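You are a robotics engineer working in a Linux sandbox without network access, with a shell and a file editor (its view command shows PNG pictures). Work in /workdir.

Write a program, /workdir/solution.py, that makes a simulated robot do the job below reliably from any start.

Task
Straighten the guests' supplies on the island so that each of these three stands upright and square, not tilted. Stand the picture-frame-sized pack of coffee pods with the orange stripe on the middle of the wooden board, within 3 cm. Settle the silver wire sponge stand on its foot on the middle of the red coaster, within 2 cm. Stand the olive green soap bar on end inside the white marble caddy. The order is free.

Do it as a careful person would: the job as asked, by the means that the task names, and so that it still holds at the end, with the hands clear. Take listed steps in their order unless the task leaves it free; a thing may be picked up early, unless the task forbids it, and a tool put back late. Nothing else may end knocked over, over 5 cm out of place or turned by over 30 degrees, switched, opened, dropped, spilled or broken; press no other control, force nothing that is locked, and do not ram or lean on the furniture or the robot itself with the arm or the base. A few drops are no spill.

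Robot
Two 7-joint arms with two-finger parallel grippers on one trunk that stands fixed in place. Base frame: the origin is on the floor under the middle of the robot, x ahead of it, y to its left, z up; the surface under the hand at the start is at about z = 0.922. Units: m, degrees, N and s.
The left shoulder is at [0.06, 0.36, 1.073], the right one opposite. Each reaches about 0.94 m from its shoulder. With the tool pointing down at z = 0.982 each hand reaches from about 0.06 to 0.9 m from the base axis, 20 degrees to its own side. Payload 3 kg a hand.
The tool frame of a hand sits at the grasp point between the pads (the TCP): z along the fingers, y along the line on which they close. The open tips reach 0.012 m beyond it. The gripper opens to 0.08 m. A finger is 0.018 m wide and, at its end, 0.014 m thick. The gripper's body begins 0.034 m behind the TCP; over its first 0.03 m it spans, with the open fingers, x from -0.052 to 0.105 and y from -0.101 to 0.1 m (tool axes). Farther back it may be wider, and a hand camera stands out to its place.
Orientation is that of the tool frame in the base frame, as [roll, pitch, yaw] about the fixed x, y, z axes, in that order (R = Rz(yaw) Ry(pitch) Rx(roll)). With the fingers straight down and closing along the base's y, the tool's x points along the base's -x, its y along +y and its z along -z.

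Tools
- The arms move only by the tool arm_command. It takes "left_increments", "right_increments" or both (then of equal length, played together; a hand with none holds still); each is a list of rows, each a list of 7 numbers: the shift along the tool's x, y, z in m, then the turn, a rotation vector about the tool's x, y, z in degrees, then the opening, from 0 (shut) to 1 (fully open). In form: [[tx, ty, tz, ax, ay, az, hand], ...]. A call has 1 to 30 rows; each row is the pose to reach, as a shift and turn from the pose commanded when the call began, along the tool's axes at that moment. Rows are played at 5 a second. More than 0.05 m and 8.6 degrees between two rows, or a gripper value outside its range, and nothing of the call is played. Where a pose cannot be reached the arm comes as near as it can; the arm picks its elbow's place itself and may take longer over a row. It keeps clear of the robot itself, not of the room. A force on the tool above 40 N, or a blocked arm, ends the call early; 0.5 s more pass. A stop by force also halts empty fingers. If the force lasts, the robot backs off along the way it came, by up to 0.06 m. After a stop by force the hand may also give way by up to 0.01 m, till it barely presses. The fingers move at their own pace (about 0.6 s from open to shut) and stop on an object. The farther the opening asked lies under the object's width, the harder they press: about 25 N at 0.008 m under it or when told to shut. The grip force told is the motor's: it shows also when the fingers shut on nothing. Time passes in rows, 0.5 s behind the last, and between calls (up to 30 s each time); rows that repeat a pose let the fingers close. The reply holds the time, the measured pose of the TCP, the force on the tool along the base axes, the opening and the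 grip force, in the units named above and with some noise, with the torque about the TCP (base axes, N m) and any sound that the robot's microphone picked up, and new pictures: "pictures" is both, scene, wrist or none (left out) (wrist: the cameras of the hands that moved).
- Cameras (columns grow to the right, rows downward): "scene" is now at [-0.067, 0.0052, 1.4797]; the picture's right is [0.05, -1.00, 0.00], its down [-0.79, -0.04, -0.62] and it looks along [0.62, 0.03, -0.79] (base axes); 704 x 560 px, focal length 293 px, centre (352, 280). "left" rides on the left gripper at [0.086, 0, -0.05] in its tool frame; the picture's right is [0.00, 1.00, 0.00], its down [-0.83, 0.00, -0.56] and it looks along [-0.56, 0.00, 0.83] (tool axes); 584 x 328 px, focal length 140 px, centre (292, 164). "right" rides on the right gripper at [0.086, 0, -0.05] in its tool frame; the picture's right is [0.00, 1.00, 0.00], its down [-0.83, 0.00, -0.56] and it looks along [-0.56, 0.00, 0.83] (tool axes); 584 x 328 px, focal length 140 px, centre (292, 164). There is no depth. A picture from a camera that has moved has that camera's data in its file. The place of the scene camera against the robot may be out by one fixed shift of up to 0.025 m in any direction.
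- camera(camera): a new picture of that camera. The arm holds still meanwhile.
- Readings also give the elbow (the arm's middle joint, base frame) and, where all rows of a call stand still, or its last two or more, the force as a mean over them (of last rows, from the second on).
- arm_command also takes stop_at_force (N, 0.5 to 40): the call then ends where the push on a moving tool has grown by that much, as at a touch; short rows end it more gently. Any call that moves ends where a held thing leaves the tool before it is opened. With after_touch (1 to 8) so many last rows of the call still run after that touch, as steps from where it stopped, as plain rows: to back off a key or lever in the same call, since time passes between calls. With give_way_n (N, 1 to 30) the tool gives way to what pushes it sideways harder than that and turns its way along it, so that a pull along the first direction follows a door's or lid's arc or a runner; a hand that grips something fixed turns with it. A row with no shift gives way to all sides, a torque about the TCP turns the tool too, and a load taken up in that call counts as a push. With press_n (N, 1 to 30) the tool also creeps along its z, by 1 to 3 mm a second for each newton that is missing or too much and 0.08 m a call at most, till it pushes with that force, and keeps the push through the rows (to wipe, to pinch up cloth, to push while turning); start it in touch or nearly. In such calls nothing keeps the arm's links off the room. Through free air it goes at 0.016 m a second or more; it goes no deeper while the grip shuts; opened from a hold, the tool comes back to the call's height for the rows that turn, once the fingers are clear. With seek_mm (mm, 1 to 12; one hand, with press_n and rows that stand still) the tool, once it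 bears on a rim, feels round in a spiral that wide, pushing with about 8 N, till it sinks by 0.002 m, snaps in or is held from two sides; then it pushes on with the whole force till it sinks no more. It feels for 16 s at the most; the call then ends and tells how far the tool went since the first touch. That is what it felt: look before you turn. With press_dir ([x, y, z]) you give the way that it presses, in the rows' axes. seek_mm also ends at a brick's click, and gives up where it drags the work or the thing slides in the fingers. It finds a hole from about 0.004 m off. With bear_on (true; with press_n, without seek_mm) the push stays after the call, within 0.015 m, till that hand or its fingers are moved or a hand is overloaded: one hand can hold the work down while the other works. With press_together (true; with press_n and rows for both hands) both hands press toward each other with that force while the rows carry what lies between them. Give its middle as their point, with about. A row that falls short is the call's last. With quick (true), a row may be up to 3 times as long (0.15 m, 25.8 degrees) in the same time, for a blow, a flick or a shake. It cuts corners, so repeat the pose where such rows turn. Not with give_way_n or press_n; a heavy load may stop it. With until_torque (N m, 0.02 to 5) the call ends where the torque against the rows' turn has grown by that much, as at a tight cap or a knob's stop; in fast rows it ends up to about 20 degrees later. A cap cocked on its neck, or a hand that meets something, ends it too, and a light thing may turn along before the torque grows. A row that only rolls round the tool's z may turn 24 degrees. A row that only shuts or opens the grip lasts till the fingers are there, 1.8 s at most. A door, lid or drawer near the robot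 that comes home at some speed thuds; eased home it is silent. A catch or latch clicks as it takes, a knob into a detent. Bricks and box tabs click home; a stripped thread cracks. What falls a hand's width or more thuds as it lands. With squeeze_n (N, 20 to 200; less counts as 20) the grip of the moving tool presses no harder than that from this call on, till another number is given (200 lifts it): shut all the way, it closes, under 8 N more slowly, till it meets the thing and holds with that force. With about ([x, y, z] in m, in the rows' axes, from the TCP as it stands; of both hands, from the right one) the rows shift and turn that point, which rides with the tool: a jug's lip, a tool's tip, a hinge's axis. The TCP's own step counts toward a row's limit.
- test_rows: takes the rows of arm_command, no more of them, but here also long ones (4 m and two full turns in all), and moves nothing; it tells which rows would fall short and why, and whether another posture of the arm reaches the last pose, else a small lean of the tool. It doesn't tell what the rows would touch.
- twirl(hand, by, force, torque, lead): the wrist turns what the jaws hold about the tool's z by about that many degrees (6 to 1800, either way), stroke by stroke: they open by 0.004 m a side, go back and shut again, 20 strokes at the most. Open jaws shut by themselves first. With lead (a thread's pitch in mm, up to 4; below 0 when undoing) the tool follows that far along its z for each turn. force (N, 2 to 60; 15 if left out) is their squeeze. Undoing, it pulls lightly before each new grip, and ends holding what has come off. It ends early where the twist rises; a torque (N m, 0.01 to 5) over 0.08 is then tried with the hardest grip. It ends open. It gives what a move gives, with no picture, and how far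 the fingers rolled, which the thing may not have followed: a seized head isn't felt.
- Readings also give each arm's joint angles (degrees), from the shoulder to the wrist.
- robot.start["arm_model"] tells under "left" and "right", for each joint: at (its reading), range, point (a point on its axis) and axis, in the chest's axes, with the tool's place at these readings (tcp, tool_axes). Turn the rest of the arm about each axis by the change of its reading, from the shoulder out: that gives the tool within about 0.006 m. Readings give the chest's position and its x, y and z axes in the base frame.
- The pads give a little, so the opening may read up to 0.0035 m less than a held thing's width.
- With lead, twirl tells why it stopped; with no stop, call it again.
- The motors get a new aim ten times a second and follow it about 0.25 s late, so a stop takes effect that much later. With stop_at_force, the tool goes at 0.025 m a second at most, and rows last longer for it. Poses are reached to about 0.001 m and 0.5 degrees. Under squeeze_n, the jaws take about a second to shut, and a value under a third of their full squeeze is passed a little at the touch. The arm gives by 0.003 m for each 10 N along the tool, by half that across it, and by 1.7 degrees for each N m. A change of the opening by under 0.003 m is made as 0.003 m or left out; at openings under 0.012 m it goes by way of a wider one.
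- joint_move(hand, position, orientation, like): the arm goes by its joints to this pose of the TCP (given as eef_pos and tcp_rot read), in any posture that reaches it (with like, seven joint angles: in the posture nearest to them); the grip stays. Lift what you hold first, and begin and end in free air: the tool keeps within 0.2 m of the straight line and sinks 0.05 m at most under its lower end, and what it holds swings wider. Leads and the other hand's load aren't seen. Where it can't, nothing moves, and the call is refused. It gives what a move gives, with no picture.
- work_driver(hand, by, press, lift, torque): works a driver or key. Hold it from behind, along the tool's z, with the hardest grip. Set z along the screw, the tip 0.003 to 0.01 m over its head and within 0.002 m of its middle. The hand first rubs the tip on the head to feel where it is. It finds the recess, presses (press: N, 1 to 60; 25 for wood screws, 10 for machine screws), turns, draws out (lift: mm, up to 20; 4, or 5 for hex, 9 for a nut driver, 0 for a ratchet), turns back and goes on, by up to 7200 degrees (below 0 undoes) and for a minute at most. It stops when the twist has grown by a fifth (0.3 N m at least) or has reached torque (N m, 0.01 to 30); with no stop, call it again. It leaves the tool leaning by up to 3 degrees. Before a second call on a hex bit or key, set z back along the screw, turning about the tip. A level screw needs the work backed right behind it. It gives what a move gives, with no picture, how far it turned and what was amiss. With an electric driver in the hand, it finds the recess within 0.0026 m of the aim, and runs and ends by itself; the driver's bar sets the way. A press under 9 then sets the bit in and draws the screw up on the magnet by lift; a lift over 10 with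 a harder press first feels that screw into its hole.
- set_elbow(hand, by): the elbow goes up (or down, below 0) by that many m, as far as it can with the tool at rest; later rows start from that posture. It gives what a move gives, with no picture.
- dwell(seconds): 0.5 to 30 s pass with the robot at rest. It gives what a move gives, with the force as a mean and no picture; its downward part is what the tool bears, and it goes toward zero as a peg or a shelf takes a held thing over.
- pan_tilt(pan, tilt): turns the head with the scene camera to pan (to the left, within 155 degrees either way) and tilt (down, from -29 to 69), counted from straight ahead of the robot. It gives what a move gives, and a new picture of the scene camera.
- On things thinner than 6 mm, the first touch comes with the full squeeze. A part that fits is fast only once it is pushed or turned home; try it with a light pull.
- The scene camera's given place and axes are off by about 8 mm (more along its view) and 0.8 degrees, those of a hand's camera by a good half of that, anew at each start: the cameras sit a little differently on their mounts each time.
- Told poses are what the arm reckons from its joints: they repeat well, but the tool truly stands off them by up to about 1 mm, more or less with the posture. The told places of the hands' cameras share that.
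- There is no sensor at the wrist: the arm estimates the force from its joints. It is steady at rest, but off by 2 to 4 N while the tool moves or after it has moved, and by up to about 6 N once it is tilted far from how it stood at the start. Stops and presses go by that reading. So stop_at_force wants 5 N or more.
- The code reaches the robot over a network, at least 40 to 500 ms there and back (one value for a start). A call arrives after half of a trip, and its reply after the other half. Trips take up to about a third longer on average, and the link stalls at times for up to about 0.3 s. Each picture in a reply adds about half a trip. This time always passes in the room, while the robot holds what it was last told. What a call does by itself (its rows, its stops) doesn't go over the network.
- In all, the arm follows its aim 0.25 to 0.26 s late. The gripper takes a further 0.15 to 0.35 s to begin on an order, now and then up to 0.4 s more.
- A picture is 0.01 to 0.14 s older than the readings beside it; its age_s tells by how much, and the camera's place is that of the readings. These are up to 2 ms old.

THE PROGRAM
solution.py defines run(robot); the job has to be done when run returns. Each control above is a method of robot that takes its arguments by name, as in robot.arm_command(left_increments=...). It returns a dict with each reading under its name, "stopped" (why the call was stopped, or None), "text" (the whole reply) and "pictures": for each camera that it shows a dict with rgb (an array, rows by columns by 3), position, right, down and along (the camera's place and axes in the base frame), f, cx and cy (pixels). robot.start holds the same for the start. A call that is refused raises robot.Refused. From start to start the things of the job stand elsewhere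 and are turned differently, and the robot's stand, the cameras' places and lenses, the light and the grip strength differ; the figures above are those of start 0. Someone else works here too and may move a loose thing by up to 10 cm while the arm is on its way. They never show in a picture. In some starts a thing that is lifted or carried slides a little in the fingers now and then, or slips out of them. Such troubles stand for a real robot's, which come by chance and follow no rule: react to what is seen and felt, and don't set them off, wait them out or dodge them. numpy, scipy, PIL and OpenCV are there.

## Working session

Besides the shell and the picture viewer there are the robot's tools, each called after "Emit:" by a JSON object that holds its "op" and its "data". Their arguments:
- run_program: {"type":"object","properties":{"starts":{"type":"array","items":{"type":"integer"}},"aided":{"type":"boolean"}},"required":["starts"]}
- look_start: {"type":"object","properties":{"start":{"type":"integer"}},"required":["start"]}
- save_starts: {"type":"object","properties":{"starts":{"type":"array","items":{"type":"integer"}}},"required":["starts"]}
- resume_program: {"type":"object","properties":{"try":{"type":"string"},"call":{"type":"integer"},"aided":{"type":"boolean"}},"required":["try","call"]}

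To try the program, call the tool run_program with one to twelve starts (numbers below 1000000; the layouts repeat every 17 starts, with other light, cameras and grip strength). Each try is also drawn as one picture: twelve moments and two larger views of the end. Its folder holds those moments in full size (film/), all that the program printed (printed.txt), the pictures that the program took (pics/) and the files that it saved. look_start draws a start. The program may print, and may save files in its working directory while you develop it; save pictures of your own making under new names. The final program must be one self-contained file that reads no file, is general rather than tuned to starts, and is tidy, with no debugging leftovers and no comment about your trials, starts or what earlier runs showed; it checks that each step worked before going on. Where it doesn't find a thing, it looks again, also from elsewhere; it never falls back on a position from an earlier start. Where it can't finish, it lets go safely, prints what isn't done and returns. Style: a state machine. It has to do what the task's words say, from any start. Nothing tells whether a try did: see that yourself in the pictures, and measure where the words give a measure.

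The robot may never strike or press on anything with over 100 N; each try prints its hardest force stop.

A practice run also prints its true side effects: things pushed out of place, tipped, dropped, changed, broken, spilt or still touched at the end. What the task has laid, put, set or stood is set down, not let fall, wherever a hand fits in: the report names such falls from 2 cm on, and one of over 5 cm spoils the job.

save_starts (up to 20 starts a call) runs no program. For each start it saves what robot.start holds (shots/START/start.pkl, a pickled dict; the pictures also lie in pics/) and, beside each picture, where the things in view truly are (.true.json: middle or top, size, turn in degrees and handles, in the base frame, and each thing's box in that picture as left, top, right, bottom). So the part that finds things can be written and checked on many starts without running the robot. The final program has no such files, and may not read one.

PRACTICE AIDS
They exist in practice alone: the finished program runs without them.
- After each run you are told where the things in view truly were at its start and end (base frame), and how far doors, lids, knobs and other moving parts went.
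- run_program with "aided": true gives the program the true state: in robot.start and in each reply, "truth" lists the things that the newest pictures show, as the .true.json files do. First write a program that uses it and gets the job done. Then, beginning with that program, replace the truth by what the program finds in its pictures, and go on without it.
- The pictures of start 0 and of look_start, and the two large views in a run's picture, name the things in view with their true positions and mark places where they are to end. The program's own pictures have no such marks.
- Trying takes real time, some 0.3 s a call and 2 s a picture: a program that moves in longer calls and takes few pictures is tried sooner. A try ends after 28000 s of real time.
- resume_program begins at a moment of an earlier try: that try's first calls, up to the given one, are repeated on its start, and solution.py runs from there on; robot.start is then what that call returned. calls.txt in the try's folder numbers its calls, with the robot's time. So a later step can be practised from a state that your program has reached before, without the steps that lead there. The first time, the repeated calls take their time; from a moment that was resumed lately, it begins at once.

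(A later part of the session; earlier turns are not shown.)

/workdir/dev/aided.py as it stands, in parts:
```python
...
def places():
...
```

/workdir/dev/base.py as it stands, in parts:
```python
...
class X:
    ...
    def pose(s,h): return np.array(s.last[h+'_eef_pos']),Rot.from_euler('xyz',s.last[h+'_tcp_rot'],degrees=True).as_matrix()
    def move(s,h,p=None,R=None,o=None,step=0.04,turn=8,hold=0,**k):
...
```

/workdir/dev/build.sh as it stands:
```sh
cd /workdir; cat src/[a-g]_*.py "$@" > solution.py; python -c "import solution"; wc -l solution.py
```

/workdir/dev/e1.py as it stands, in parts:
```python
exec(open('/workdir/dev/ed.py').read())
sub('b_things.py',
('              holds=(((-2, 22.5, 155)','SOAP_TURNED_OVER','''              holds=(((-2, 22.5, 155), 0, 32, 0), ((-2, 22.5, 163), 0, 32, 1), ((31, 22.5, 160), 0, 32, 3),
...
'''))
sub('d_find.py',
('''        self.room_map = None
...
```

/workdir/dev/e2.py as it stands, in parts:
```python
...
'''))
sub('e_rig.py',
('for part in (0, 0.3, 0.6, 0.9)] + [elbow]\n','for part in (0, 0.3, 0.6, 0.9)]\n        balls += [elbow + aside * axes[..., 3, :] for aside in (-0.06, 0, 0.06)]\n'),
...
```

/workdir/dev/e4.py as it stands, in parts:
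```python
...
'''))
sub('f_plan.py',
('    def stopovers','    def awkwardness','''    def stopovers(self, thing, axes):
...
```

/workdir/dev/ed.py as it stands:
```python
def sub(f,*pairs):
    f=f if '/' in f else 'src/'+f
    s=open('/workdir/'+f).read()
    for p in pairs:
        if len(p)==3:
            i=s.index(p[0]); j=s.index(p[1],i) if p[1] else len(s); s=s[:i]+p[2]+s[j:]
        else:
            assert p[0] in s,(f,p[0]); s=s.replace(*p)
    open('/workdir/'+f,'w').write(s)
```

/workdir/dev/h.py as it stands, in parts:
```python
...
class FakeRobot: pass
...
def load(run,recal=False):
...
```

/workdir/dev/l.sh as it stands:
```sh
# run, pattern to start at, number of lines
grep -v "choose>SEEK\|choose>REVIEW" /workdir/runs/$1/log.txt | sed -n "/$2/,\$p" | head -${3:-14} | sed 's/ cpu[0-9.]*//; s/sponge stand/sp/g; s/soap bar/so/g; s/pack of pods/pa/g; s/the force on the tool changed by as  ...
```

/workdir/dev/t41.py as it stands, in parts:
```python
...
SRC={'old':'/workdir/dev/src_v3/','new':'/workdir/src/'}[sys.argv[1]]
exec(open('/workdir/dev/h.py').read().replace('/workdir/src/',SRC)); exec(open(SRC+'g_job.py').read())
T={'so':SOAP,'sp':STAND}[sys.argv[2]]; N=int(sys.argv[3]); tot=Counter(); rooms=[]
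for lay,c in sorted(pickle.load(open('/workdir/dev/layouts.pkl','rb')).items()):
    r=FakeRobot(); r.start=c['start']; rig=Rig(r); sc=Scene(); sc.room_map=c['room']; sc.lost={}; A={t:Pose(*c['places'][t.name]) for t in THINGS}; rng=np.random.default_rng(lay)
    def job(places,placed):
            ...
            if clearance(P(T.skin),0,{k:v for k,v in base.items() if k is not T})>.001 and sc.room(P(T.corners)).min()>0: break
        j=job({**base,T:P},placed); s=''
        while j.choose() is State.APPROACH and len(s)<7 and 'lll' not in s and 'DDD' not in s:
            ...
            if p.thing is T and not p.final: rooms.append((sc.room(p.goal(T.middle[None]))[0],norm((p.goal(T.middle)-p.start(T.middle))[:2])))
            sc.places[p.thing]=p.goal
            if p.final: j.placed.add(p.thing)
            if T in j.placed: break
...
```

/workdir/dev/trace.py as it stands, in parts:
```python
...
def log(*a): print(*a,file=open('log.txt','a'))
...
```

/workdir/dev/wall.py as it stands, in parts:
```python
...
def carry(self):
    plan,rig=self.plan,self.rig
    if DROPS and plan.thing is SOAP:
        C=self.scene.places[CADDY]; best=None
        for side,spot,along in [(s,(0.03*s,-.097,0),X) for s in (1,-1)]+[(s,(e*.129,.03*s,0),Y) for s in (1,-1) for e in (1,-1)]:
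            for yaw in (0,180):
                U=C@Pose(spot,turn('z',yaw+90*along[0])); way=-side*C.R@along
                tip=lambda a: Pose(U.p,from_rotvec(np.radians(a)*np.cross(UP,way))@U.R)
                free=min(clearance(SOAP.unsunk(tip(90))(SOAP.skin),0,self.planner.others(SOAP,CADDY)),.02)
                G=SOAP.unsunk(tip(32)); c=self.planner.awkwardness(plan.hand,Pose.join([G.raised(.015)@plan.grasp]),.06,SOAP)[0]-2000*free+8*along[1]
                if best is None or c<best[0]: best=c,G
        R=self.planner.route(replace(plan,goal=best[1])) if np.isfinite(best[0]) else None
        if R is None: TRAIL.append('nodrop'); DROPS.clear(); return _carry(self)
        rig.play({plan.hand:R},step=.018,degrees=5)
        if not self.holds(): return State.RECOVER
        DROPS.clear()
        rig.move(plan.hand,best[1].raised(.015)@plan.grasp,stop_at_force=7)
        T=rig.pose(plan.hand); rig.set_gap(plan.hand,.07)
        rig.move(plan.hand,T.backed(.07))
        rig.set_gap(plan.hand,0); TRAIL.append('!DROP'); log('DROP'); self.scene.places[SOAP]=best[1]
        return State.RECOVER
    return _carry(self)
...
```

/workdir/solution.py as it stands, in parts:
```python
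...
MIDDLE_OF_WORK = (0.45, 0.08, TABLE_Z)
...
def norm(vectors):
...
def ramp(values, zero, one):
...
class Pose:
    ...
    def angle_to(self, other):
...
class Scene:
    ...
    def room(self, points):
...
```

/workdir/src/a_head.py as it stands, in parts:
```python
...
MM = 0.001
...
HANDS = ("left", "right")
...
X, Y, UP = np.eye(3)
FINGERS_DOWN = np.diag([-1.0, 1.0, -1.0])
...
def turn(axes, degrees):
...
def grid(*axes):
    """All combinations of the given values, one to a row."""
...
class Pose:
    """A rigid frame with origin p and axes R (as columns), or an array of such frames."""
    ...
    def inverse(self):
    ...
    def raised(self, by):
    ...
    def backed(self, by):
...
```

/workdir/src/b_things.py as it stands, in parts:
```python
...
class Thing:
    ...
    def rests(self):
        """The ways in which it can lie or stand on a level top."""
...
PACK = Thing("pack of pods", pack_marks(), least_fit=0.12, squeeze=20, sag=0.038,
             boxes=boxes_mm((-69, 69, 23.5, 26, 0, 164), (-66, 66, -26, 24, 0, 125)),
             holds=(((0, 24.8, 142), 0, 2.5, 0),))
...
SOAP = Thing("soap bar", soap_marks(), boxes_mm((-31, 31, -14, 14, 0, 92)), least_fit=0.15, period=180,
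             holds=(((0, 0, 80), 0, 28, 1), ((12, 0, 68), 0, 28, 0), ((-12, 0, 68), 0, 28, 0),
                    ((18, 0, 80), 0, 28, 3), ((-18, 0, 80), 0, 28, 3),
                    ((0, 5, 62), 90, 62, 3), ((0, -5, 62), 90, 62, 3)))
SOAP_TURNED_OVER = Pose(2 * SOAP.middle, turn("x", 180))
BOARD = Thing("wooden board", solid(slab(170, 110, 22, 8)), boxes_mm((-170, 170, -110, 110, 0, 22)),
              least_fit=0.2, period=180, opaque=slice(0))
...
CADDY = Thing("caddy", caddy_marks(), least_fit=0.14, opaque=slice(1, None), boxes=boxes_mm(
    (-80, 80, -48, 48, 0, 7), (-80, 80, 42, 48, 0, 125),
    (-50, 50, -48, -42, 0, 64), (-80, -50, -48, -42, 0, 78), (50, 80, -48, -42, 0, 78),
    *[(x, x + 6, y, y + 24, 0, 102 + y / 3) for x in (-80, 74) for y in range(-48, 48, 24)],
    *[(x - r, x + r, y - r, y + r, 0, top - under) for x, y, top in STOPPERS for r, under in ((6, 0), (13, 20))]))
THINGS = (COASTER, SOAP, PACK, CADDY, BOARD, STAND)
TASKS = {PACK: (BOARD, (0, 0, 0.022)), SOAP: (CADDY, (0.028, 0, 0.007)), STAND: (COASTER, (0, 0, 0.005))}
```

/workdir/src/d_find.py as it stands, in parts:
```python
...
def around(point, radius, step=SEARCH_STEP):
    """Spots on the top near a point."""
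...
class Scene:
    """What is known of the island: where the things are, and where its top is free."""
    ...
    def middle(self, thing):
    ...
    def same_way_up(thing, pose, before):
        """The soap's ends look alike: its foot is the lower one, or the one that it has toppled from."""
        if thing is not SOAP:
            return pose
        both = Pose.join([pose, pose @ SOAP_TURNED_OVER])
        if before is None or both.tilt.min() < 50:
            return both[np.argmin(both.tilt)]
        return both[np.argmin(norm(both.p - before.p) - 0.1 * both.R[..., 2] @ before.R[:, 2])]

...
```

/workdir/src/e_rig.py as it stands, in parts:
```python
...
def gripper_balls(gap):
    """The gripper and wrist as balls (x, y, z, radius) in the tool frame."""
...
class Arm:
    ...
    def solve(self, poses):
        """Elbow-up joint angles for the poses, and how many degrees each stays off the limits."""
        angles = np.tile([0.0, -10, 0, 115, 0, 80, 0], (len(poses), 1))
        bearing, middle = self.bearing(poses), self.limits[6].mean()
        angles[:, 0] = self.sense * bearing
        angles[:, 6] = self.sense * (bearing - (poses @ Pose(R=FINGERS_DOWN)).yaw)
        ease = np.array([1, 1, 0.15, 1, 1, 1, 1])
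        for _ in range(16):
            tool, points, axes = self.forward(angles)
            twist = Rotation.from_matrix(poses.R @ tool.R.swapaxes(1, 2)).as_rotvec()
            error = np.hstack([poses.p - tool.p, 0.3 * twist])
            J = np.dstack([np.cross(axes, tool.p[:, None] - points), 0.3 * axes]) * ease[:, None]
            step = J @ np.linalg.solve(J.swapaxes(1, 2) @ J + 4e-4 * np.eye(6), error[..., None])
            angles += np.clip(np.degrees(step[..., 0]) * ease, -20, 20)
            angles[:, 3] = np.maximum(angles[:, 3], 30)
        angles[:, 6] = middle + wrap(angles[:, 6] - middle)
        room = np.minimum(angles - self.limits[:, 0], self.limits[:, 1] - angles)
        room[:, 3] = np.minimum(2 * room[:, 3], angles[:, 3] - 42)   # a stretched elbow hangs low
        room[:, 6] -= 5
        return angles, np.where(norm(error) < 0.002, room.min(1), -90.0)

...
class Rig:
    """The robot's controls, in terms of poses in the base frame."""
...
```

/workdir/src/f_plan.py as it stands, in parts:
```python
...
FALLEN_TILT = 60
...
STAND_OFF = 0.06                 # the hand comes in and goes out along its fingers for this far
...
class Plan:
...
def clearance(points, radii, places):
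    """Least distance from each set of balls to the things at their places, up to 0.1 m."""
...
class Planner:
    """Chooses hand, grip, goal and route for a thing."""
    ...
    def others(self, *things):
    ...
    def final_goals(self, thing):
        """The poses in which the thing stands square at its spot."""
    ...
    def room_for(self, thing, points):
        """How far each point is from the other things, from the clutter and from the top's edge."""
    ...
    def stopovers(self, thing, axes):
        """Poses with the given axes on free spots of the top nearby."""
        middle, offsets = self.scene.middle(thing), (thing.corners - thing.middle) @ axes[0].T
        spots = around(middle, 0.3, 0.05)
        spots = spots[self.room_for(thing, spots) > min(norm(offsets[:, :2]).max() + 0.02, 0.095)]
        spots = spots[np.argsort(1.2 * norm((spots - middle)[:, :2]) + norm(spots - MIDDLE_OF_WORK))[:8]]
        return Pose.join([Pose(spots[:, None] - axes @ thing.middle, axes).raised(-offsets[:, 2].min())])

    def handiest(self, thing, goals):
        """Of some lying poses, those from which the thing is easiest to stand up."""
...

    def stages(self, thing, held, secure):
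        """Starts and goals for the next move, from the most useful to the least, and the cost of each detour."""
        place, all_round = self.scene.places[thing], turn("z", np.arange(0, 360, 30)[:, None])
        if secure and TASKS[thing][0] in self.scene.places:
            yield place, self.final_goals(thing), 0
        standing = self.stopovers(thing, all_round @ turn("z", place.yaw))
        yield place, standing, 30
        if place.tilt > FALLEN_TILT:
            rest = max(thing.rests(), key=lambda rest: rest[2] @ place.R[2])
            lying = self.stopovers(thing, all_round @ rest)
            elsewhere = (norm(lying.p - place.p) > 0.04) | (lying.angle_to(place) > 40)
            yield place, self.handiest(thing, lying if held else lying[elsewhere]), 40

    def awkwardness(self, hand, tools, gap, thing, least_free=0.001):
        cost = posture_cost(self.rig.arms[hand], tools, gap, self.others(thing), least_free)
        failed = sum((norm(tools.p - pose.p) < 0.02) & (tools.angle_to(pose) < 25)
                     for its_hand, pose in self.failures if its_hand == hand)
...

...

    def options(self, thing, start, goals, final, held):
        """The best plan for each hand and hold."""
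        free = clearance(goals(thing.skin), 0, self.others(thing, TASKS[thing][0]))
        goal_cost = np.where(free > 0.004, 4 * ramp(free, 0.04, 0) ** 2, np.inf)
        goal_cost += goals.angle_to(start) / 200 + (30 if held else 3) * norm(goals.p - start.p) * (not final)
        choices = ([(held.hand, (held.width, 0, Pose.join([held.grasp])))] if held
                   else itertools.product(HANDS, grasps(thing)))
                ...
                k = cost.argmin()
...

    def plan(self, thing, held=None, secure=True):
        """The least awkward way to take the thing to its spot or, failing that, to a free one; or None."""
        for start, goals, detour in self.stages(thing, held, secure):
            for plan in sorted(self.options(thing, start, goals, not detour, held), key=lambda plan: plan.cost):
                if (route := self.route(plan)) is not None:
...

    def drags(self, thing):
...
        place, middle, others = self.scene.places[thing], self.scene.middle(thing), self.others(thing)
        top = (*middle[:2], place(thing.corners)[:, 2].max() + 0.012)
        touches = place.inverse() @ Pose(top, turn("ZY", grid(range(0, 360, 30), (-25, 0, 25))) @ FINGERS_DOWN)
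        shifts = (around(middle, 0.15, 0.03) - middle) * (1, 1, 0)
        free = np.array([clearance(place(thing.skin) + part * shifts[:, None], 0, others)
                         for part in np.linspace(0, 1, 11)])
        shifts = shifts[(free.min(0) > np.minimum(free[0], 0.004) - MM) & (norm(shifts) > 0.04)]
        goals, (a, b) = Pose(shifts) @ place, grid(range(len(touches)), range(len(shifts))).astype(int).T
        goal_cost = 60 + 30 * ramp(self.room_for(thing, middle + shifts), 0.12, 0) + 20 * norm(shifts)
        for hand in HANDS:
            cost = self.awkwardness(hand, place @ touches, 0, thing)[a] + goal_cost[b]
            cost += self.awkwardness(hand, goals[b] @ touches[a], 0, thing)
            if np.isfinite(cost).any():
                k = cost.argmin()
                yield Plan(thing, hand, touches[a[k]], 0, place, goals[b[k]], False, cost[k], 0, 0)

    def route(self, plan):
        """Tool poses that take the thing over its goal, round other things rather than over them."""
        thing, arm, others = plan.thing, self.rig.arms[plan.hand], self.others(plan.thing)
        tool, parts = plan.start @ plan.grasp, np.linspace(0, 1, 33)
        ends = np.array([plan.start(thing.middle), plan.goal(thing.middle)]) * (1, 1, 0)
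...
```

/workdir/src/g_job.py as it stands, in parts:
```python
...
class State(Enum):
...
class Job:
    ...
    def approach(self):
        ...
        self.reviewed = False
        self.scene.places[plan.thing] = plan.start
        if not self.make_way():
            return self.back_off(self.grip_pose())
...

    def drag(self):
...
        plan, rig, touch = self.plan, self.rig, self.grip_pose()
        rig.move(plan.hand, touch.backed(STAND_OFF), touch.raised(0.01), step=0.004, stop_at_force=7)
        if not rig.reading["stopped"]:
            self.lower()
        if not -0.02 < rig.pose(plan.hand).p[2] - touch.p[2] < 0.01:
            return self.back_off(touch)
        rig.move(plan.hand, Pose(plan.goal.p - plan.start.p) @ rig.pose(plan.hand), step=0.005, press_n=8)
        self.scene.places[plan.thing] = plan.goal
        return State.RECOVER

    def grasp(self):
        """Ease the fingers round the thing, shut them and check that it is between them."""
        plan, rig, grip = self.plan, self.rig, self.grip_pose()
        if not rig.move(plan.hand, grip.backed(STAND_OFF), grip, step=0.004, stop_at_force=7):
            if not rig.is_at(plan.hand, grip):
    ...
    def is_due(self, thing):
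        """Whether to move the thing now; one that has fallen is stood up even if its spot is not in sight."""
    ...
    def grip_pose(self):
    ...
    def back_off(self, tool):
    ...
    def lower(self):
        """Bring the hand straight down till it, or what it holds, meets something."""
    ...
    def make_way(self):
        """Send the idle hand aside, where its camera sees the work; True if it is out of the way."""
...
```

```bash
cd /workdir && cp dev/final_v3.py solution.py && python - <<'EOF'
exec(open('/workdir/dev/ed.py').read())
sub('e_rig.py',
("""        room[:, 3] = np.minimum(2 * room[:, 3], angles[:, 3] - 42)   # a stretched elbow hangs low
""","""        room[:, 3] = np.minimum(2 * room[:, 3], angles[:, 3] - 42)   # a stretched elbow hangs low
        room[:, 5] = np.minimum(room[:, 5], 2 * angles[:, 5] - 10)   # past a straight wrist the elbow swings out
"""))
sub('f_plan.py',
("""        spots = spots[np.argsort(1.2 * norm((spots - middle)[:, :2]) + norm(spots - MIDDLE_OF_WORK))[:8]]
""","""        cost = 1.2 * norm((spots - middle)[:, :2]) + norm(spots - MIDDLE_OF_WORK) - self.scene.room(spots)
        spots = spots[np.argsort(cost)[:8]]
"""),
("""        goal_cost = np.where(free > 0.004, 4 * ramp(free, 0.04, 0) ** 2, np.inf)
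        goal_cost += goals.angle_to(start) / 200 + (30 if held else 3) * norm(goals.p - start.p) * (not final)
""","""        goal_cost = np.where(free > 0.004, 4 * ramp(free, 0.04, 0) ** 2 + goals.angle_to(start) / 200, np.inf)
        if not final:
            near_edge = ramp(self.scene.room(goals(thing.middle)), 0.2, 0.08)
            goal_cost += 5 * near_edge + (30 if held else 3) * norm(goals.p - start.p)
"""))
EOF
cp -r src dev/src_v4a; export OMP_NUM_THREADS=1; (python dev/t41.py new so 3 > dev/o0.txt 2>&1 &) ; python dev/t41.py new sp 2 > dev/o1.txt 2>&1; python dev/t41.py old sp 2 > dev/o2.txt 2>&1; cat dev/o0.txt dev/o1.txt dev/o2.txt
```

```text
0 luF luF uF | 1 lluF luF ouF | 2 luF o! lluF | 3 DuF DuF luF | 4 ooDDD! oDluF luF | 5 DuF uF DuF | 6 luF DuF DuF | 7 luF DluF DuF | 8 ouF DuF DuF | 9 oDuF DluF ouF | 10 oDluF uF oluF | 0 F ! | 1 F F | 2 F F | 3 F F | 4 F F | 5 F lF | 6 F F | 7 F F | 8 F F | 9 F F | 10 F F | 11 F F | 12 F F | 13 F F | 14 F F | 15 F F | 16 F F | Counter({'moves': 34, 'ok': 33, 'fail': 1}) [[0.225, 0.225, 0.225], [0.292, 0.292, 0.292]]
0 F ! | 1 F F | 2 F F | 3 F F | 4 F F | 5 F lF | 6 F F | 7 F F | 8 F F | 9 F F | 10 F F | 11 F F | 12 F F | 13 F F | 14 F F | 15 F F | 16 F F | Counter({'moves': 34, 'ok': 33, 'fail': 1}) [[0.175, 0.175, 0.175], [0.269, 0.269, 0.269]]
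```

```bash
cd /workdir && cat dev/o0.txt; pgrep -fa t41; cat > dev/t43.py <<'EOF'
import sys
src=open('/workdir/dev/t41.py').read()
src=src.replace("    r=FakeRobot()","    if lay not in ONLY: continue\n    r=FakeRobot()").replace("        j=job({**base,T:P},placed); s=''","        if ONLY[lay]!=n: continue\n        j=job({**base,T:P},placed); s=''; print({k.name[:4]:(v(k.middle)[:2].round(3).tolist(),round(float(v.yaw))) for k,v in sc.places.items()},P.R[:,2].round(2))").replace("            sc.places[p.thing]=p.goal\n","            print(p.thing.name,p.hand,p.width,p.start(p.thing.middle).round(2),p.goal(p.thing.middle).round(2),round(p.cost)); sc.places[p.thing]=p.goal\n")
ONLY=eval(sys.argv[4]); exec(src)
EOF
export OMP_NUM_THREADS=1; (python dev/t43.py new sp 2 '{0:1}' > dev/o1.txt 2>&1 &); python dev/t43.py new so 3 '{2:1,4:0}'; cat dev/o1.txt
```

```text
0 luF luF uF | 1 lluF luF ouF | 2 luF o! lluF | 3 DuF DuF luF | 4 ooDDD! oDluF luF | 5 DuF uF DuF | 6 luF DuF DuF | 7 luF DluF DuF | 8 ouF DuF DuF | 9 oDuF DluF ouF | 10 oDluF uF oluF | 11 uF oDuF luoF | 12 DuF luF luF | 13 DuF DuF uF | 14 oDluF luF DuF | 15 luF DluF DuF | 16 oDluF oo! ooDuF | Counter({'moves': 148, 'ok': 48, 'fail': 3}) [[0.198, 0.227, 0.247], [0.0, 0.06, 0.112]]
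{'coas': ([0.369, 0.059], 55), 'soap': ([0.51, 0.021], -174), 'pack': ([0.425, -0.209], -90), 'cadd': ([0.596, 0.042], -90), 'wood': ([0.425, -0.209], 90), 'spon': ([0.234, -0.187], -132)} [ 0.1  -0.99  0.  ]
sponge stand right 0.032 [ 0.23 -0.19  1.01] [0.38 0.06 1.02] 5
2 o! | {'coas': ([0.343, 0.271], 104), 'soap': ([0.728, -0.055], -6), 'pack': ([0.257, 0.122], -90), 'cadd': ([0.646, 0.041], -90), 'wood': ([0.538, -0.26], 88), 'spon': ([0.307, -0.18], -49)} [0.1 1.  0. ]
pack of pods right 0.0025 [0.26 0.12 1.  ] [ 0.54 -0.26  1.03] 3
sponge stand left 0.032 [ 0.31 -0.18  1.01] [0.35 0.28 1.02] 3
soap bar right 0 [ 0.73 -0.05  0.94] [ 0.79 -0.17  0.94] 67
soap bar right 0 [ 0.79 -0.17  0.94] [ 0.79 -0.23  0.94] 62
soap bar right 0 [ 0.79 -0.23  0.94] [ 0.79 -0.17  0.94] 62
4 ooDDD! | Counter({'moves': 3, 'fail': 2}) [[0.142, 0.142, 0.142], [0.06, 0.06, 0.119]]
{'coas': ([0.274, 0.117], 58), 'soap': ([0.647, 0.064], 1), 'pack': ([0.528, -0.179], -90), 'cadd': ([0.647, 0.092], -89), 'wood': ([0.528, -0.179], 90), 'spon': ([0.279, -0.172], 1)} [-0.39 -0.91 -0.12]
0 ! | Traceback (most recent call last):
  File "/workdir/dev/t43.py", line 4, in <module>
    ONLY=eval(sys.argv[4]); exec(src)
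                            ~~~~^^^^^
  File "<string>", line 32, in <module>
    return _quantile_unchecked(
        a, q, axis, out, overwrite_input, method, keepdims, weights)
    return _ureduce(a,
                    func=_quantile_ureduce_func,
    ...<5 lines>...
                    overwrite_input=overwrite_input,
                    method=method)
    r = func(a, **kwargs)
    result = _quantile(arr,
                       quantiles=q,
    ...<2 lines>...
                       out=out,
                       weights=wgt)
    slices_having_nans = np.isnan(arr[-1, ...])
                                  ~~~^^^^^^^^^
IndexError: index -1 is out of bounds for axis 0 with size 0
```

```bash
cd /workdir && cat > dev/t44.py <<'EOF'
exec(open('/workdir/dev/h.py').read())
LAY=pickle.load(open('/workdir/dev/layouts.pkl','rb'))
def lay(n):
    c=LAY[n]; r=FakeRobot(); r.start=c['start']; rig=Rig(r); sc=Scene(); sc.room_map=c['room']; sc.lost={}; sc.places={t:Pose(*c['places'][t.name]) for t in THINGS}; return rig,sc,Planner(rig,sc)
if __name__=='__main__':
    rig,sc,pl=lay(2); R=turn('z',6)@turn('x',90); place=sc.places[SOAP]=Pose(np.array([.51,.021,.936])-R@SOAP.middle,R)
    T=Pose((.51,.021,.962),turn("ZY", grid(range(0, 360, 30), (-25, 0, 25))) @ FINGERS_DOWN); b=gripper_balls(0)
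    print((clearance(T(b[:,:3]),b[:,3],pl.others(SOAP))*1e3).round().reshape(-1,3).T)
    for h in HANDS: print(pl.awkwardness(h,T,0,SOAP).round().reshape(-1,3).T)
    print([(p.hand,p.cost) for p in pl.drags(SOAP)])
EOF
python dev/t44.py
```

```text
[[-44. -37. -27. -25. -25. -28. -28. -43. -45. -44. -39. -45.]
 [-31. -44. -41. -38. -40. -34. -31. -44. -41. -38. -34. -31.]
 [-16. -43. -45. -44. -39. -45. -44. -37. -27. -25. -19. -18.]]
[[inf inf inf inf inf inf inf inf inf inf inf inf]
 [inf inf inf inf inf inf inf inf inf inf inf inf]
 [inf inf inf inf inf inf inf inf inf inf inf inf]]
[[inf inf inf inf inf inf inf inf inf inf inf inf]
 [inf inf inf inf inf inf inf inf inf inf inf inf]
 [inf inf inf inf inf inf inf inf inf inf inf inf]]
[]
```

```bash
cd /workdir && sed -i 's/rig,sc,pl=lay(2); /rig,sc,pl=lay(2); sc.places[PACK]=pl.final_goals(PACK)[0]; /' dev/t44.py && python dev/t44.py
```

```text
[[ 26.   9. -15.  -6.  -5. -21.  -5. -19. -19.  -9.  -7.   0.]
 [ 16.  -7.  -8.  11. -23.  -8.  16. -14.  -8.  11. -23.  -2.]
 [ -5. -19.   1.  -9.  -7.   0.  26.   9. -15.  -6. -10. -11.]]
[[ 1.  4. inf inf inf inf inf inf inf inf inf inf]
 [ 1. inf inf inf inf inf  1. inf inf  2. inf inf]
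 [inf inf  6. inf inf inf  1.  3. inf inf inf inf]]
[[ 1. inf inf inf inf inf inf inf inf inf inf inf]
 [ 1. inf inf  2. inf inf  1. inf inf inf inf inf]
 [inf inf  7. inf inf inf  1. inf inf inf inf inf]]
[('left', np.float64(67.86690830111019)), ('right', np.float64(67.86690830111019))]
```

```bash
cd /workdir && cat >> dev/t44.py <<'EOF'
    p=pl.plan(SOAP); print(p and (p.width,p.cost))
EOF
python dev/t44.py | tail -1; cat > dev/t45.py <<'EOF'
import sys
sys.argv=['','new','so','3','{2:1}']
try: exec(open('/workdir/dev/t43.py').read())
except IndexError: pass
sc.places={**base,SOAP:P}; pl=Planner(rig,sc); print(P.p,P.R.round(2),[(p.hand,p.cost) for p in pl.drags(SOAP)],clearance(P(SOAP.skin),0,pl.others(SOAP)))
EOF
python dev/t45.py | tail -4
```

```text
(0, np.float64(67.86690830111019))
sponge stand right 0.032 [ 0.23 -0.19  1.01] [0.38 0.06 1.02] 5
2 o! | [0.45856322 0.14047379 0.936     ] [[ 0.92 -0.    0.4 ]
 [ 0.4   0.   -0.92]
 [ 0.    1.    0.  ]] [('left', np.float64(62.437548270079624)), ('right', np.float64(62.755738331937295))] 0.024595009339988275
```

```bash
cd /workdir && sed -i "s/'3','{2:1}'/'2','{2:1}'/" dev/t45.py && cat >> dev/t45.py <<'EOF'
m=sc.middle(SOAP); shifts=(around(m,.15,.03)-m)*(1,1,0)
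free=np.array([clearance(P(SOAP.skin)+k*shifts[:,None],0,pl.others(SOAP)) for k in np.linspace(0,1,11)]); print(free[0,0],(free.min(0)>min(free[0,0],.004)-MM).sum(), P.tilt, pl.plan(SOAP) is None)
j=job({**base,T:P},placed); print(j.is_due(SOAP),[t.name for t in placed])
EOF
python dev/t45.py | tail -5
```

```text
2 o! | [0.50519106 0.0667344  0.936     ] [[-0.99  0.    0.1 ]
 [-0.1  -0.   -0.99]
 [ 0.   -1.    0.  ]] [('left', np.float64(67.8721336591689)), ('right', np.float64(67.8721336591689))] 0.0032111579042618382
0.0032111579042618382 17 89.99999999999999 False
True ['pack of pods']
```

```bash
cd /workdir && python - <<'EOF'
exec(open('/workdir/dev/ed.py').read())
sub('f_plan.py',
("goal_cost = 60 + 30 * ramp","goal_cost = 50 + 30 * ramp"),
("        goals, (a, b) = Pose(shifts) @ place, grid(range(len(touches)), range(len(shifts))).astype(int).T\n",
 "        goals, (a, b) = Pose(shifts) @ place, grid(np.arange(len(touches)), np.arange(len(shifts))).T\n"),
("    def stages(self, thing, held, secure):","    def awkwardness(",
'''    def stages(self, thing, held, secure):
        """Goals for the next move, from the most useful to the least, and the cost of each detour."""
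        place, all_round = self.scene.places[thing], turn("z", np.arange(0, 360, 30)[:, None])
        if secure and TASKS[thing][0] in self.scene.places:
            yield self.final_goals(thing), 0
        yield self.stopovers(thing, all_round @ turn("z", place.yaw)), 30
        if place.tilt > FALLEN_TILT:
            rest = max(thing.rests(), key=lambda rest: rest[2] @ place.R[2])
            lying = self.stopovers(thing, all_round @ rest)
            elsewhere = (norm(lying.p - place.p) > 0.04) | (lying.angle_to(place) > 40)
            yield self.handiest(thing, lying if held else lying[elsewhere]), 40

'''),
("""    def options(self, thing, start, goals, final, held):
        \"\"\"The best plan for each hand and hold.\"\"\"
""","""    def options(self, thing, goals, final, held):
        \"\"\"The best plan for each hand and hold.\"\"\"
        start = self.scene.places[thing]
"""),
("for start, goals, detour in self.stages(","for goals, detour in self.stages("),
("self.options(thing, start, goals, not detour, held)","self.options(thing, goals, not detour, held)"))
sub('g_job.py',
("        self.scene.places[plan.thing] = plan.start\n        if not self.make_way():","        if not self.make_way():"),
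("    def drag(self):","    def grasp(self):",'''    def drag(self):
        """Feel for the thing's top with the shut fingers, and slide it into the open."""
        plan, rig, touch = self.plan, self.rig, self.grip_pose()
        over = touch.raised(0.005)
        if rig.move(plan.hand, over.backed(STAND_OFF), over, step=0.004, stop_at_force=7):
            self.lower()
        tool = rig.pose(plan.hand)
        if not -0.02 < tool.p[2] - touch.p[2] < 0.01:
            return self.back_off(touch)
        if not rig.move(plan.hand, Pose(plan.goal.p - plan.start.p) @ tool, step=0.005,
                        press_n=8, press_dir=(-UP @ tool.R).tolist()):
            return self.back_off(touch)
        self.scene.places[plan.thing] = plan.goal
        return State.RECOVER

'''))
sub('b_things.py',('SOAP_TURNED_OVER = Pose(2 * SOAP.middle, turn("x", 180))\n',''))
sub('d_find.py',('pose @ SOAP_TURNED_OVER]','pose @ Pose(2 * SOAP.middle, turn("x", 180))]'))
EOF
sed -i 's/(0.03\*s,-.097,0)/(0.03*s,-.089,0)/; s/e\*.129/e*.122/' dev/wall.py; sh dev/build.sh dev/wall.py dev/trace.py; awk 'length>115' src/*.py
```

```text
1685 solution.py
```

Emit:
{"op": "run_program", "data": {"starts": [121,122,125,132], "aided": true}}

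```text
start 121: the program ran to its end; ended at 336 s after 166 calls; force stops 0; side effects: none; picture: runs/035_start121/film.png
truly, at the start (base frame, m): pack of refillable pods middle [0.49, 0.071, 1.004], turned -90.0 degrees; serving board top [0.426, -0.209, 0.944], turned -90.0 degrees; wire sponge stand middle [0.236, -0.187, 1.014], turned -132.0 degrees; silicone coaster middle [0.37, 0.06, 0.924], turned -35.0 degrees; olive soap bar middle [0.187, 0.18, 0.968], turned -96.0 degrees; marble caddy well top [0.597, 0.041, 0.929], turned -90.0 degrees; wooden board middle [0.426, -0.209, 0.933], turned -90.0 degrees; bottle stopper middle [0.611, 0.093, 0.983], turned -96.0 degrees; bottle stopper middle [0.58, 0.062, 0.975], turned -96.0 degrees; marble caddy middle [0.597, 0.041, 0.985], turned -90.0 degrees; sprung end of the white-tipped tension rod middle [0.542, -0.469, 0.885], slid to -0.0 (shut 0.0, open 0.05); hand towel middle [0.739, 0.349, 0.928], its own corners [[0.651, 0.067, 0.925], [0.654, 0.067, 0.931], [0.657, 0.624, 0.931], [0.655, 0.626, 0.925]], 53% lying open; sprung end of the grey-tipped tension rod middle [0.3, 0.417, 0.93], slid to -0.0 (shut 0.0, open 0.05); white-tipped tension rod middle [0.353, -0.469, 0.885], turned 0.0 degrees; hand towel middle [0.525, 0.548, 0.933], its own corners [[0.437, 0.41, 0.925], [0.444, 0.407, 0.93], [0.451, 0.409, 0.936], [0.438, 0.425, 0.941]], 26% lying open
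truly, at the end (base frame, m): pack of refillable pods middle [0.426, -0.207, 1.026], turned -90.0 degrees; serving board top [0.426, -0.209, 0.944], turned -90.0 degrees; wire sponge stand middle [0.236, -0.187, 1.014], turned -132.0 degrees; silicone coaster middle [0.37, 0.06, 0.924], turned -35.0 degrees; olive soap bar middle [0.6, 0.014, 0.975], turned 179.0 degrees; marble caddy middle [0.597, 0.041, 0.985], turned -90.0 degrees; bottle stopper middle [0.58, 0.062, 0.975], turned -96.0 degrees; bottle stopper middle [0.611, 0.093, 0.983], turned -96.0 degrees; wooden board middle [0.426, -0.209, 0.933], turned -90.0 degrees; sprung end of the grey-tipped tension rod middle [0.3, 0.417, 0.93], slid to -0.0 (shut 0.0, open 0.05); hand towel middle [0.525, 0.548, 0.933], its own corners [[0.437, 0.41, 0.925], [0.444, 0.407, 0.93], [0.451, 0.409, 0.936], [0.438, 0.425, 0.941]], 26% lying open; hand towel middle [0.739, 0.349, 0.928], its own corners [[0.651, 0.067, 0.925], [0.654, 0.067, 0.931], [0.657, 0.624, 0.931], [0.655, 0.626, 0.925]], 53% lying open; grey-tipped tension rod middle [0.3, 0.605, 0.93], turned -90.0 degrees; right island drawer middle [0.331, -0.071, 0.784], slid to 0.0 (shut 0.0, open 0.3)
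truly, parts that move: sprung end of the white-tipped tension rod slides from 0 (shut) to 50 (open) mm: -0 at the start, -0 to -0 on the way, -0 at the end; sprung end of the grey-tipped tension rod slides from 0 (shut) to 50 (open) mm: -0 at the start, -0 to -0 on the way, -0 at the end; left island drawer slides from 0 (shut) to 300 (open) mm: 0 at the start, 0 to 0 on the way, 0 at the end; right island drawer slides from 0 (shut) to 300 (open) mm: 0 at the start, 0 to 0 on the way, 0 at the end
 so!DROP!car?so90 so~!dra?so90 so~- pa so

start 122: the program ran to its end; ended at 539 s after 317 calls; force stops 0; side effects: none; picture: runs/035_start122/film.png
truly, at the start (base frame, m): pack of refillable pods middle [0.474, 0.159, 1.004], turned -90.0 degrees; serving board top [0.481, -0.258, 0.944], turned -175.0 degrees; wire sponge stand middle [0.27, 0.075, 1.014], turned 39.0 degrees; silicone coaster middle [0.28, 0.251, 0.924], turned 85.0 degrees; olive soap bar middle [0.581, 0.372, 0.968], turned 171.0 degrees; marble caddy well top [0.597, 0.091, 0.929], turned -90.0 degrees; marble caddy middle [0.597, 0.091, 0.985], turned -90.0 degrees; bottle stopper middle [0.58, 0.112, 0.975], turned -96.0 degrees; bottle stopper middle [0.611, 0.143, 0.983], turned -96.0 degrees; wooden board middle [0.481, -0.258, 0.933], turned -175.0 degrees; hand towel middle [0.525, 0.598, 0.933], its own corners [[0.437, 0.46, 0.925], [0.444, 0.457, 0.93], [0.451, 0.459, 0.936], [0.438, 0.475, 0.941]], 26% lying open; sprung end of the grey-tipped tension rod middle [0.3, 0.467, 0.93], slid to -0.0 (shut 0.0, open 0.05); hand towel middle [0.739, 0.399, 0.928], its own corners [[0.651, 0.117, 0.925], [0.654, 0.117, 0.931], [0.657, 0.674, 0.931], [0.655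, 0.676, 0.925]], 53% lying open
truly, at the end (base frame, m): pack of refillable pods middle [0.482, -0.258, 1.026], turned -86.0 degrees; serving board top [0.481, -0.258, 0.944], turned -175.0 degrees; wire sponge stand middle [0.27, 0.075, 1.014], turned 39.0 degrees; silicone coaster middle [0.28, 0.251, 0.924], turned 85.0 degrees; olive soap bar middle [0.597, 0.065, 0.975], turned -180.0 degrees; marble caddy middle [0.597, 0.091, 0.985], turned -90.0 degrees; bottle stopper middle [0.58, 0.112, 0.975], turned -96.0 degrees; bottle stopper middle [0.611, 0.143, 0.983], turned -96.0 degrees; wooden board middle [0.481, -0.258, 0.933], turned -175.0 degrees; sprung end of the white-tipped tension rod middle [0.542, -0.419, 0.885], slid to -0.0 (shut 0.0, open 0.05); white-tipped tension rod middle [0.353, -0.419, 0.885], turned 0.0 degrees; hand towel middle [0.739, 0.399, 0.928], its own corners [[0.651, 0.117, 0.925], [0.654, 0.117, 0.931], [0.657, 0.674, 0.931], [0.655, 0.676, 0.925]], 53% lying open; right island drawer middle [0.331, -0.021, 0.784], slid to 0.0 (shut 0.0, open 0.3)
truly, parts that move: sprung end of the grey-tipped tension rod slides from 0 (shut) to 50 (open) mm: -0 at the start, -0 to -0 on the way, -0 at the end; sprung end of the white-tipped tension rod slides from 0 (shut) to 50 (open) mm: -0 at the start, -0 to -0 on the way, -0 at the end; left island drawer slides from 0 (shut) to 300 (open) mm: 0 at the start, 0 to 0 on the way, 0 at the end; right island drawer slides from 0 (shut) to 300 (open) mm: 0 at the start, 0 to 0 on the way, 0 at the end
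 so!DROP!car?so90 so~!dra?so90 so~- pa so!car?so90 so~!dra?so90 so~- so~-- so~- so

start 125: the program ran to its end; ended at 452 s after 220 calls; force stops 0; side effects: none; picture: runs/035_start125/film.png
truly, at the start (base frame, m): pack of refillable pods middle [0.48, 0.255, 1.004], turned -90.0 degrees; serving board top [0.484, -0.187, 0.944], turned -84.0 degrees; wire sponge stand middle [0.247, -0.15, 1.014], turned -175.0 degrees; silicone coaster middle [0.312, 0.076, 0.924], turned 103.0 degrees; olive soap bar middle [0.352, 0.326, 0.968], turned 101.0 degrees; marble caddy well top [0.597, 0.091, 0.929], turned -90.0 degrees; bottle stopper middle [0.611, 0.143, 0.983], turned -96.0 degrees; hand towel middle [0.739, 0.399, 0.928], its own corners [[0.651, 0.117, 0.925], [0.654, 0.117, 0.931], [0.657, 0.674, 0.931], [0.655, 0.676, 0.925]], 53% lying open; bottle stopper middle [0.58, 0.112, 0.975], turned -96.0 degrees; wooden board middle [0.484, -0.187, 0.933], turned -84.0 degrees; marble caddy middle [0.597, 0.091, 0.985], turned -90.0 degrees; hand towel middle [0.525, 0.598, 0.933], its own corners [[0.437, 0.46, 0.925], [0.444, 0.457, 0.93], [0.451, 0.459, 0.936], [0.438, 0.475, 0.941]], 26% lying open; sprung end of the grey-tipped tension rod middle [0.3, 0.467, 0.93], slid to -0.0 (shut 0.0, open 0.05)
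truly, at the end (base frame, m): pack of refillable pods middle [0.485, -0.186, 1.026], turned -84.0 degrees; serving board top [0.484, -0.187, 0.944], turned -84.0 degrees; wire sponge stand middle [0.247, -0.15, 1.014], turned -175.0 degrees; silicone coaster middle [0.312, 0.076, 0.924], turned 103.0 degrees; olive soap bar middle [0.597, 0.064, 0.975], turned -180.0 degrees; marble caddy well top [0.597, 0.091, 0.929], turned -90.0 degrees; marble caddy middle [0.597, 0.091, 0.985], turned -90.0 degrees; bottle stopper middle [0.58, 0.112, 0.975], turned -96.0 degrees; bottle stopper middle [0.611, 0.143, 0.983], turned -96.0 degrees; wooden board middle [0.484, -0.187, 0.933], turned -84.0 degrees; sprung end of the white-tipped tension rod middle [0.542, -0.419, 0.885], slid to -0.0 (shut 0.0, open 0.05); white-tipped tension rod middle [0.353, -0.419, 0.885], turned 0.0 degrees; hand towel middle [0.739, 0.399, 0.928], its own corners [[0.651, 0.117, 0.925], [0.654, 0.117, 0.931], [0.657, 0.674, 0.931], [0.655, 0.676, 0.925]], 53% lying open; right island drawer middle [0.331, -0.021, 0.784], slid to 0.0 (shut 0.0, open 0.3)
truly, parts that move: sprung end of the grey-tipped tension rod slides from 0 (shut) to 50 (open) mm: -0 at the start, -0 to -0 on the way, -0 at the end; sprung end of the white-tipped tension rod slides from 0 (shut) to 50 (open) mm: -0 at the start, -0 to -0 on the way, -0 at the end; left island drawer slides from 0 (shut) to 300 (open) mm: 0 at the start, 0 to 0 on the way, 0 at the end; right island drawer slides from 0 (shut) to 300 (open) mm: 0 at the start, 0 to 0 on the way, 0 at the end
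 so!DROP!car?so90 pa so~!dra?so90 so~- so!car?so90 so~- so

start 132: the program ran to its end; ended at 398 s after 234 calls; force stops 0; side effects: marble caddy was pushed out of place; picture: runs/035_start132/film.png
truly, at the start (base frame, m): pack of refillable pods middle [0.537, 0.114, 1.004], turned -90.0 degrees; serving board top [0.634, -0.181, 0.944], turned 157.0 degrees; wire sponge stand middle [0.265, -0.252, 1.014], turned -11.0 degrees; silicone coaster middle [0.265, 0.09, 0.924], turned -86.0 degrees; olive soap bar middle [0.311, 0.305, 0.968], turned 150.0 degrees; marble caddy well top [0.647, 0.091, 0.929], turned -90.0 degrees; bottle stopper middle [0.661, 0.143, 0.983], turned -96.0 degrees; bottle stopper middle [0.63, 0.112, 0.975], turned -96.0 degrees; marble caddy middle [0.647, 0.091, 0.985], turned -90.0 degrees; wooden board middle [0.634, -0.181, 0.933], turned 157.0 degrees; sprung end of the white-tipped tension rod middle [0.592, -0.419, 0.885], slid to -0.0 (shut 0.0, open 0.05); hand towel middle [0.789, 0.399, 0.928], its own corners [[0.701, 0.117, 0.925], [0.704, 0.117, 0.931], [0.707, 0.674, 0.931], [0.705, 0.676, 0.925]], 53% lying open
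truly, at the end (base frame, m): pack of refillable pods middle [0.633, -0.18, 1.026], turned -113.0 degrees; serving board top [0.634, -0.181, 0.944], turned 157.0 degrees; wire sponge stand middle [0.256, 0.097, 1.019], turned 4.0 degrees; silicone coaster middle [0.265, 0.09, 0.924], turned -86.0 degrees; olive soap bar middle [0.732, 0.057, 0.975], turned -124.0 degrees; marble caddy well top [0.709, 0.073, 0.929], turned -35.0 degrees; marble caddy middle [0.709, 0.073, 0.985], turned -35.0 degrees; bottle stopper middle [0.682, 0.072, 0.975], turned -41.0 degrees; bottle stopper middle [0.675, 0.115, 0.983], turned -41.0 degrees; wooden board middle [0.634, -0.181, 0.933], turned 157.0 degrees; sprung end of the grey-tipped tension rod middle [0.35, 0.467, 0.93], slid to -0.0 (shut 0.0, open 0.05); hand towel middle [0.575, 0.598, 0.933], its own corners [[0.487, 0.46, 0.925], [0.494, 0.457, 0.93], [0.501, 0.459, 0.936], [0.488, 0.475, 0.941]], 26% lying open; grey-tipped tension rod middle [0.35, 0.655, 0.93], turned -90.0 degrees; hand towel middle [0.79, 0.399, 0.928], its own corners [[0.719, 0.128, 0.925], [0.719, 0.128, 0.932], [0.707, 0.674, 0.931], [0.705, 0.676, 0.925]], 52% lying open; right island drawer middle [0.381, -0.021, 0.784], slid to 0.0 (shut 0.0, open 0.3); left island drawer middle [0.381, 0.538, 0.784], slid to 0.0 (shut 0.0, open 0.3)
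truly, parts that move: sprung end of the white-tipped tension rod slides from 0 (shut) to 50 (open) mm: -0 at the start, -0 to -0 on the way, -0 at the end; sprung end of the grey-tipped tension rod slides from 0 (shut) to 50 (open) mm: -0 at the start, -0 to -0 on the way, -0 at the end; left island drawer slides from 0 (shut) to 300 (open) mm: 0 at the start, 0 to 0 on the way, 0 at the end; right island drawer slides from 0 (shut) to 300 (open) mm: 0 at the start, 0 to 0 on the way, 0 at the end
 so!DROP!car?so82 pa sp so~!dra?so83 so~-?ca0 pa so
```

```bash
cd /workdir && cp dev/final_v3.py solution.py; f(){ grep -v "choose>SEEK\|recover>\|approach>GRASP\|set_down>REL" | sed 's/ v[0-9]* cpu[0-9.]*//; s/the force on the tool changed by as much as was asked.*/touch/' | cut -c1-230; }; grep "seek>" runs/035_start132/log.txt | head -1 | f; sed -n '/drag>/,$p' runs/035_start132/log.txt | f | head -13; echo; tac runs/035_start122/log.txt | sed '/drag>/q' | tac | f | sed -n '8,20p'
```

```text
   90 seek>CHOOSE soap(632 -21 950 y103 t82) true[0.633, -0.023, 0.948] y-89.0 t84  
  230 drag>RECOVER soap(782 -21 950 y103 t82) true[0.633, -0.023, 0.948] y-89.0 t84  
  247 seek>CHOOSE pack(659 -187 1026 y-136 t0) true[0.66, -0.188, 1.026] y-136.0 t0 cadd(709 73 984 y-34 t0) true[0.708, 0.073, 0.985] y-35.0 t0 soap(648 -32 949 y96 t83) true[0.65, -0.034, 0.948] y-95.0 t85  
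  247 choose>APPROACH soap bar right w62 lean30 cost43.7 final0 soap(498 68 968 y66 t0) 
  274 grasp>CARRY soap(649 -33 949 y98 t83) true[0.65, -0.034, 0.948] y-95.0 t85  gap62.2 d0
  282 carry>AIM soap(498 67 998 y66 t0) true[0.65, -0.034, 0.948] y-95.0 t85  gap62.2 d0
  285 aim>SET_DOWN soap(498 67 998 y66 t0) true[0.498, 0.067, 0.997] y-112.0 t3 LOST caddy soap bar right w62 lean30 cost33.5 final0 soap(498 67 968 y66 t0) gap62.2 d0
   play: stopped in row 12 (right hand): touch
  295 release>CHOOSE soap(498 67 968 y66 t0) true[0.499, 0.066, 0.968] y-112.0 t0 LOST caddy  
  308 seek>CHOOSE cadd(709 73 984 y-34 t0) true[0.709, 0.073, 0.985] y-35.0 t0  
  308 choose>APPROACH pack of pods right w2 lean0 cost2.6 final1 pack(633 -180 1026 y-113 t0) 
  330 grasp>CARRY pack(659 -187 1026 y-136 t0) true[0.66, -0.188, 1.026] y-136.0 t0  gap2.6 d0
  333 carry>AIM pack(632 -181 1068 y-113 t0) true[0.66, -0.188, 1.026] y-136.0 t0  gap2.6 d0
  336 aim>SET_DOWN pack(632 -181 1068 y-113 t0) true[0.632, -0.181, 1.069] y-113.0 t0 pack of pods right w2 lean0 cost2.5 final1 pack(633 -180 1026 y-113 t0) gap2.6 d0

  382 release>CHOOSE soap(435 -29 936 y120 t90) true[0.432, -0.029, 0.936] y121.0 t90  
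  382 choose>APPROACH soap bar right w62 lean90 cost45.1 final0 soap(385 -29 936 y90 t90) 
  411 grasp>CARRY soap(435 -29 936 y120 t90) true[0.432, -0.029, 0.936] y121.0 t90  gap62.2 d0
  414 carry>AIM soap(385 -28 965 y90 t90) true[0.432, -0.029, 0.936] y121.0 t90  gap62.2 d0
  417 aim>CARRY soap(381 -28 966 y90 t91) true[0.382, -0.028, 0.966] y91.0 t90 soap bar right w62 lean91 cost43.6 final0 soap(381 -78 936 y120 t90) gap62.2 d0
  419 carry>AIM soap(381 -79 966 y120 t90) true[0.382, -0.028, 0.966] y91.0 t90  gap62.2 d0
  422 aim>SET_DOWN soap(381 -79 966 y120 t90) true[0.382, -0.078, 0.966] y121.0 t89 soap bar right w62 lean91 cost43.1 final0 soap(381 -79 936 y120 t90) gap62.2 d0
   play: stopped in row 13 (right hand): touch
  433 release>CHOOSE soap(381 -79 936 y120 t90) true[0.382, -0.078, 0.936] y120.0 t90  
  433 choose>APPROACH soap bar left w62 lean50 cost40.0 final0 soap(381 -79 968 y150 t0) 
  463 grasp>CARRY soap(381 -79 935 y120 t90) true[0.382, -0.078, 0.936] y120.0 t90  gap62.2 d0
  469 carry>AIM soap(382 -79 998 y150 t0) true[0.382, -0.078, 0.936] y120.0 t90  gap62.2 d0
  472 aim>SET_DOWN soap(382 -79 998 y150 t0) true[0.383, -0.077, 0.997] y150.0 t0 soap bar left w62 lean50 cost34.0 final0 soap(382 -79 968 y150 t0) gap62.2 d0
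```

```bash
cd /workdir && python - <<'EOF'
exec(open('/workdir/dev/ed.py').read())
sub('f_plan.py',
("    def drags(self, thing):","    def route(self, plan):",
'''    def drags(self, thing):
        """For each hand, the best plan to slide a thing into the open from where the jaws cannot get round it."""
        place, middle, others = self.scene.places[thing], self.scene.middle(thing), self.others(thing)
        top, balls = (*middle[:2], place(thing.corners)[:, 2].max() + 0.012), gripper_balls(0)
        touches = Pose(top, turn("ZY", grid(range(0, 360, 15), (-25, 0, 25))) @ FINGERS_DOWN)
        shifts = (around(middle, 0.15, 0.03) - middle) * (1, 1, 0)
        slides = Pose(np.multiply.outer(np.linspace(0, 1, 11), shifts[norm(shifts) > 0.04]))
        free = clearance(slides(place(thing.skin)), 0, others)
        slides = slides[:, free.min(0) > np.minimum(free[0], 0.004) - MM]
        hand_free = clearance((slides[:, None] @ touches[:, None])(balls[:, :3]), balls[:, 3], others).min(0)
        (a, b), spots = np.nonzero(hand_free > 0.004), slides[-1](middle)
        spot_cost = 30 * ramp(self.room_for(thing, spots), 0.12, 0)
        spot_cost += 25 * norm(spots - middle) + 15 * norm(spots - MIDDLE_OF_WORK)
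        for hand in HANDS:
            cost = 50 + self.awkwardness(hand, touches, 0, thing)[a] + 6 * ramp(hand_free[a, b], 0.02, 0)
            cost += self.awkwardness(hand, slides[-1, b] @ touches[a], 0, thing) + spot_cost[b]
            if np.isfinite(cost).any():
                k = cost.argmin()
                yield Plan(thing, hand, place.inverse() @ touches[a[k]], 0, place, slides[-1, b[k]] @ place,
                           final=False, cost=cost[k], gap=0, roll=0)

'''))
sub('f_plan.py',("cost = 50 + self.awk","cost = 47 + self.awk"))
sub('g_job.py',("press_n=8, press_dir=(-UP @ tool.R).tolist()):","press_n=8, press_dir=(-UP @ tool.R).tolist(), stop_at_force=15):"))
EOF
cat > dev/t46.py <<'EOF'
exec(open('/workdir/dev/t44.py').read().split("if __name__")[0])
D=pickle.load(open('/workdir/runs/035_start132/log.pkl','rb')); rig,sc,pl=lay(13)
for l in D['log']:
    if SOAP.name in l['places'] and Pose(*l['places'][SOAP.name]).tilt>70: break
sc.places={t:Pose(*l['places'][t.name]) for t in THINGS}
for k in range(2):
    t=time.time(); print([(p.hand,p.goal(SOAP.middle).round(2),round(p.cost),(p.start@p.grasp).R[:,2].round(2)) for p in pl.drags(SOAP)],time.time()-t)
    sc.places[PACK]=pl.final_goals(PACK)[0]
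R=turn('x',90); sc.places[SOAP]=Pose(sc.places[CADDY]((0.03,0,.021))-R@SOAP.middle,R); print(list(pl.drags(SOAP)))
EOF
python dev/t46.py
```

```text
[('right', array([ 0.78, -0.02,  0.95]), 68, array([ 0.11,  0.41, -0.91]))] 0.8078851699829102
[] 0.6111490726470947
[]
```

```bash
cd /workdir && sh dev/build.sh dev/wall.py dev/trace.py; awk 'length>115' src/*.py
```

```text
1688 solution.py
```

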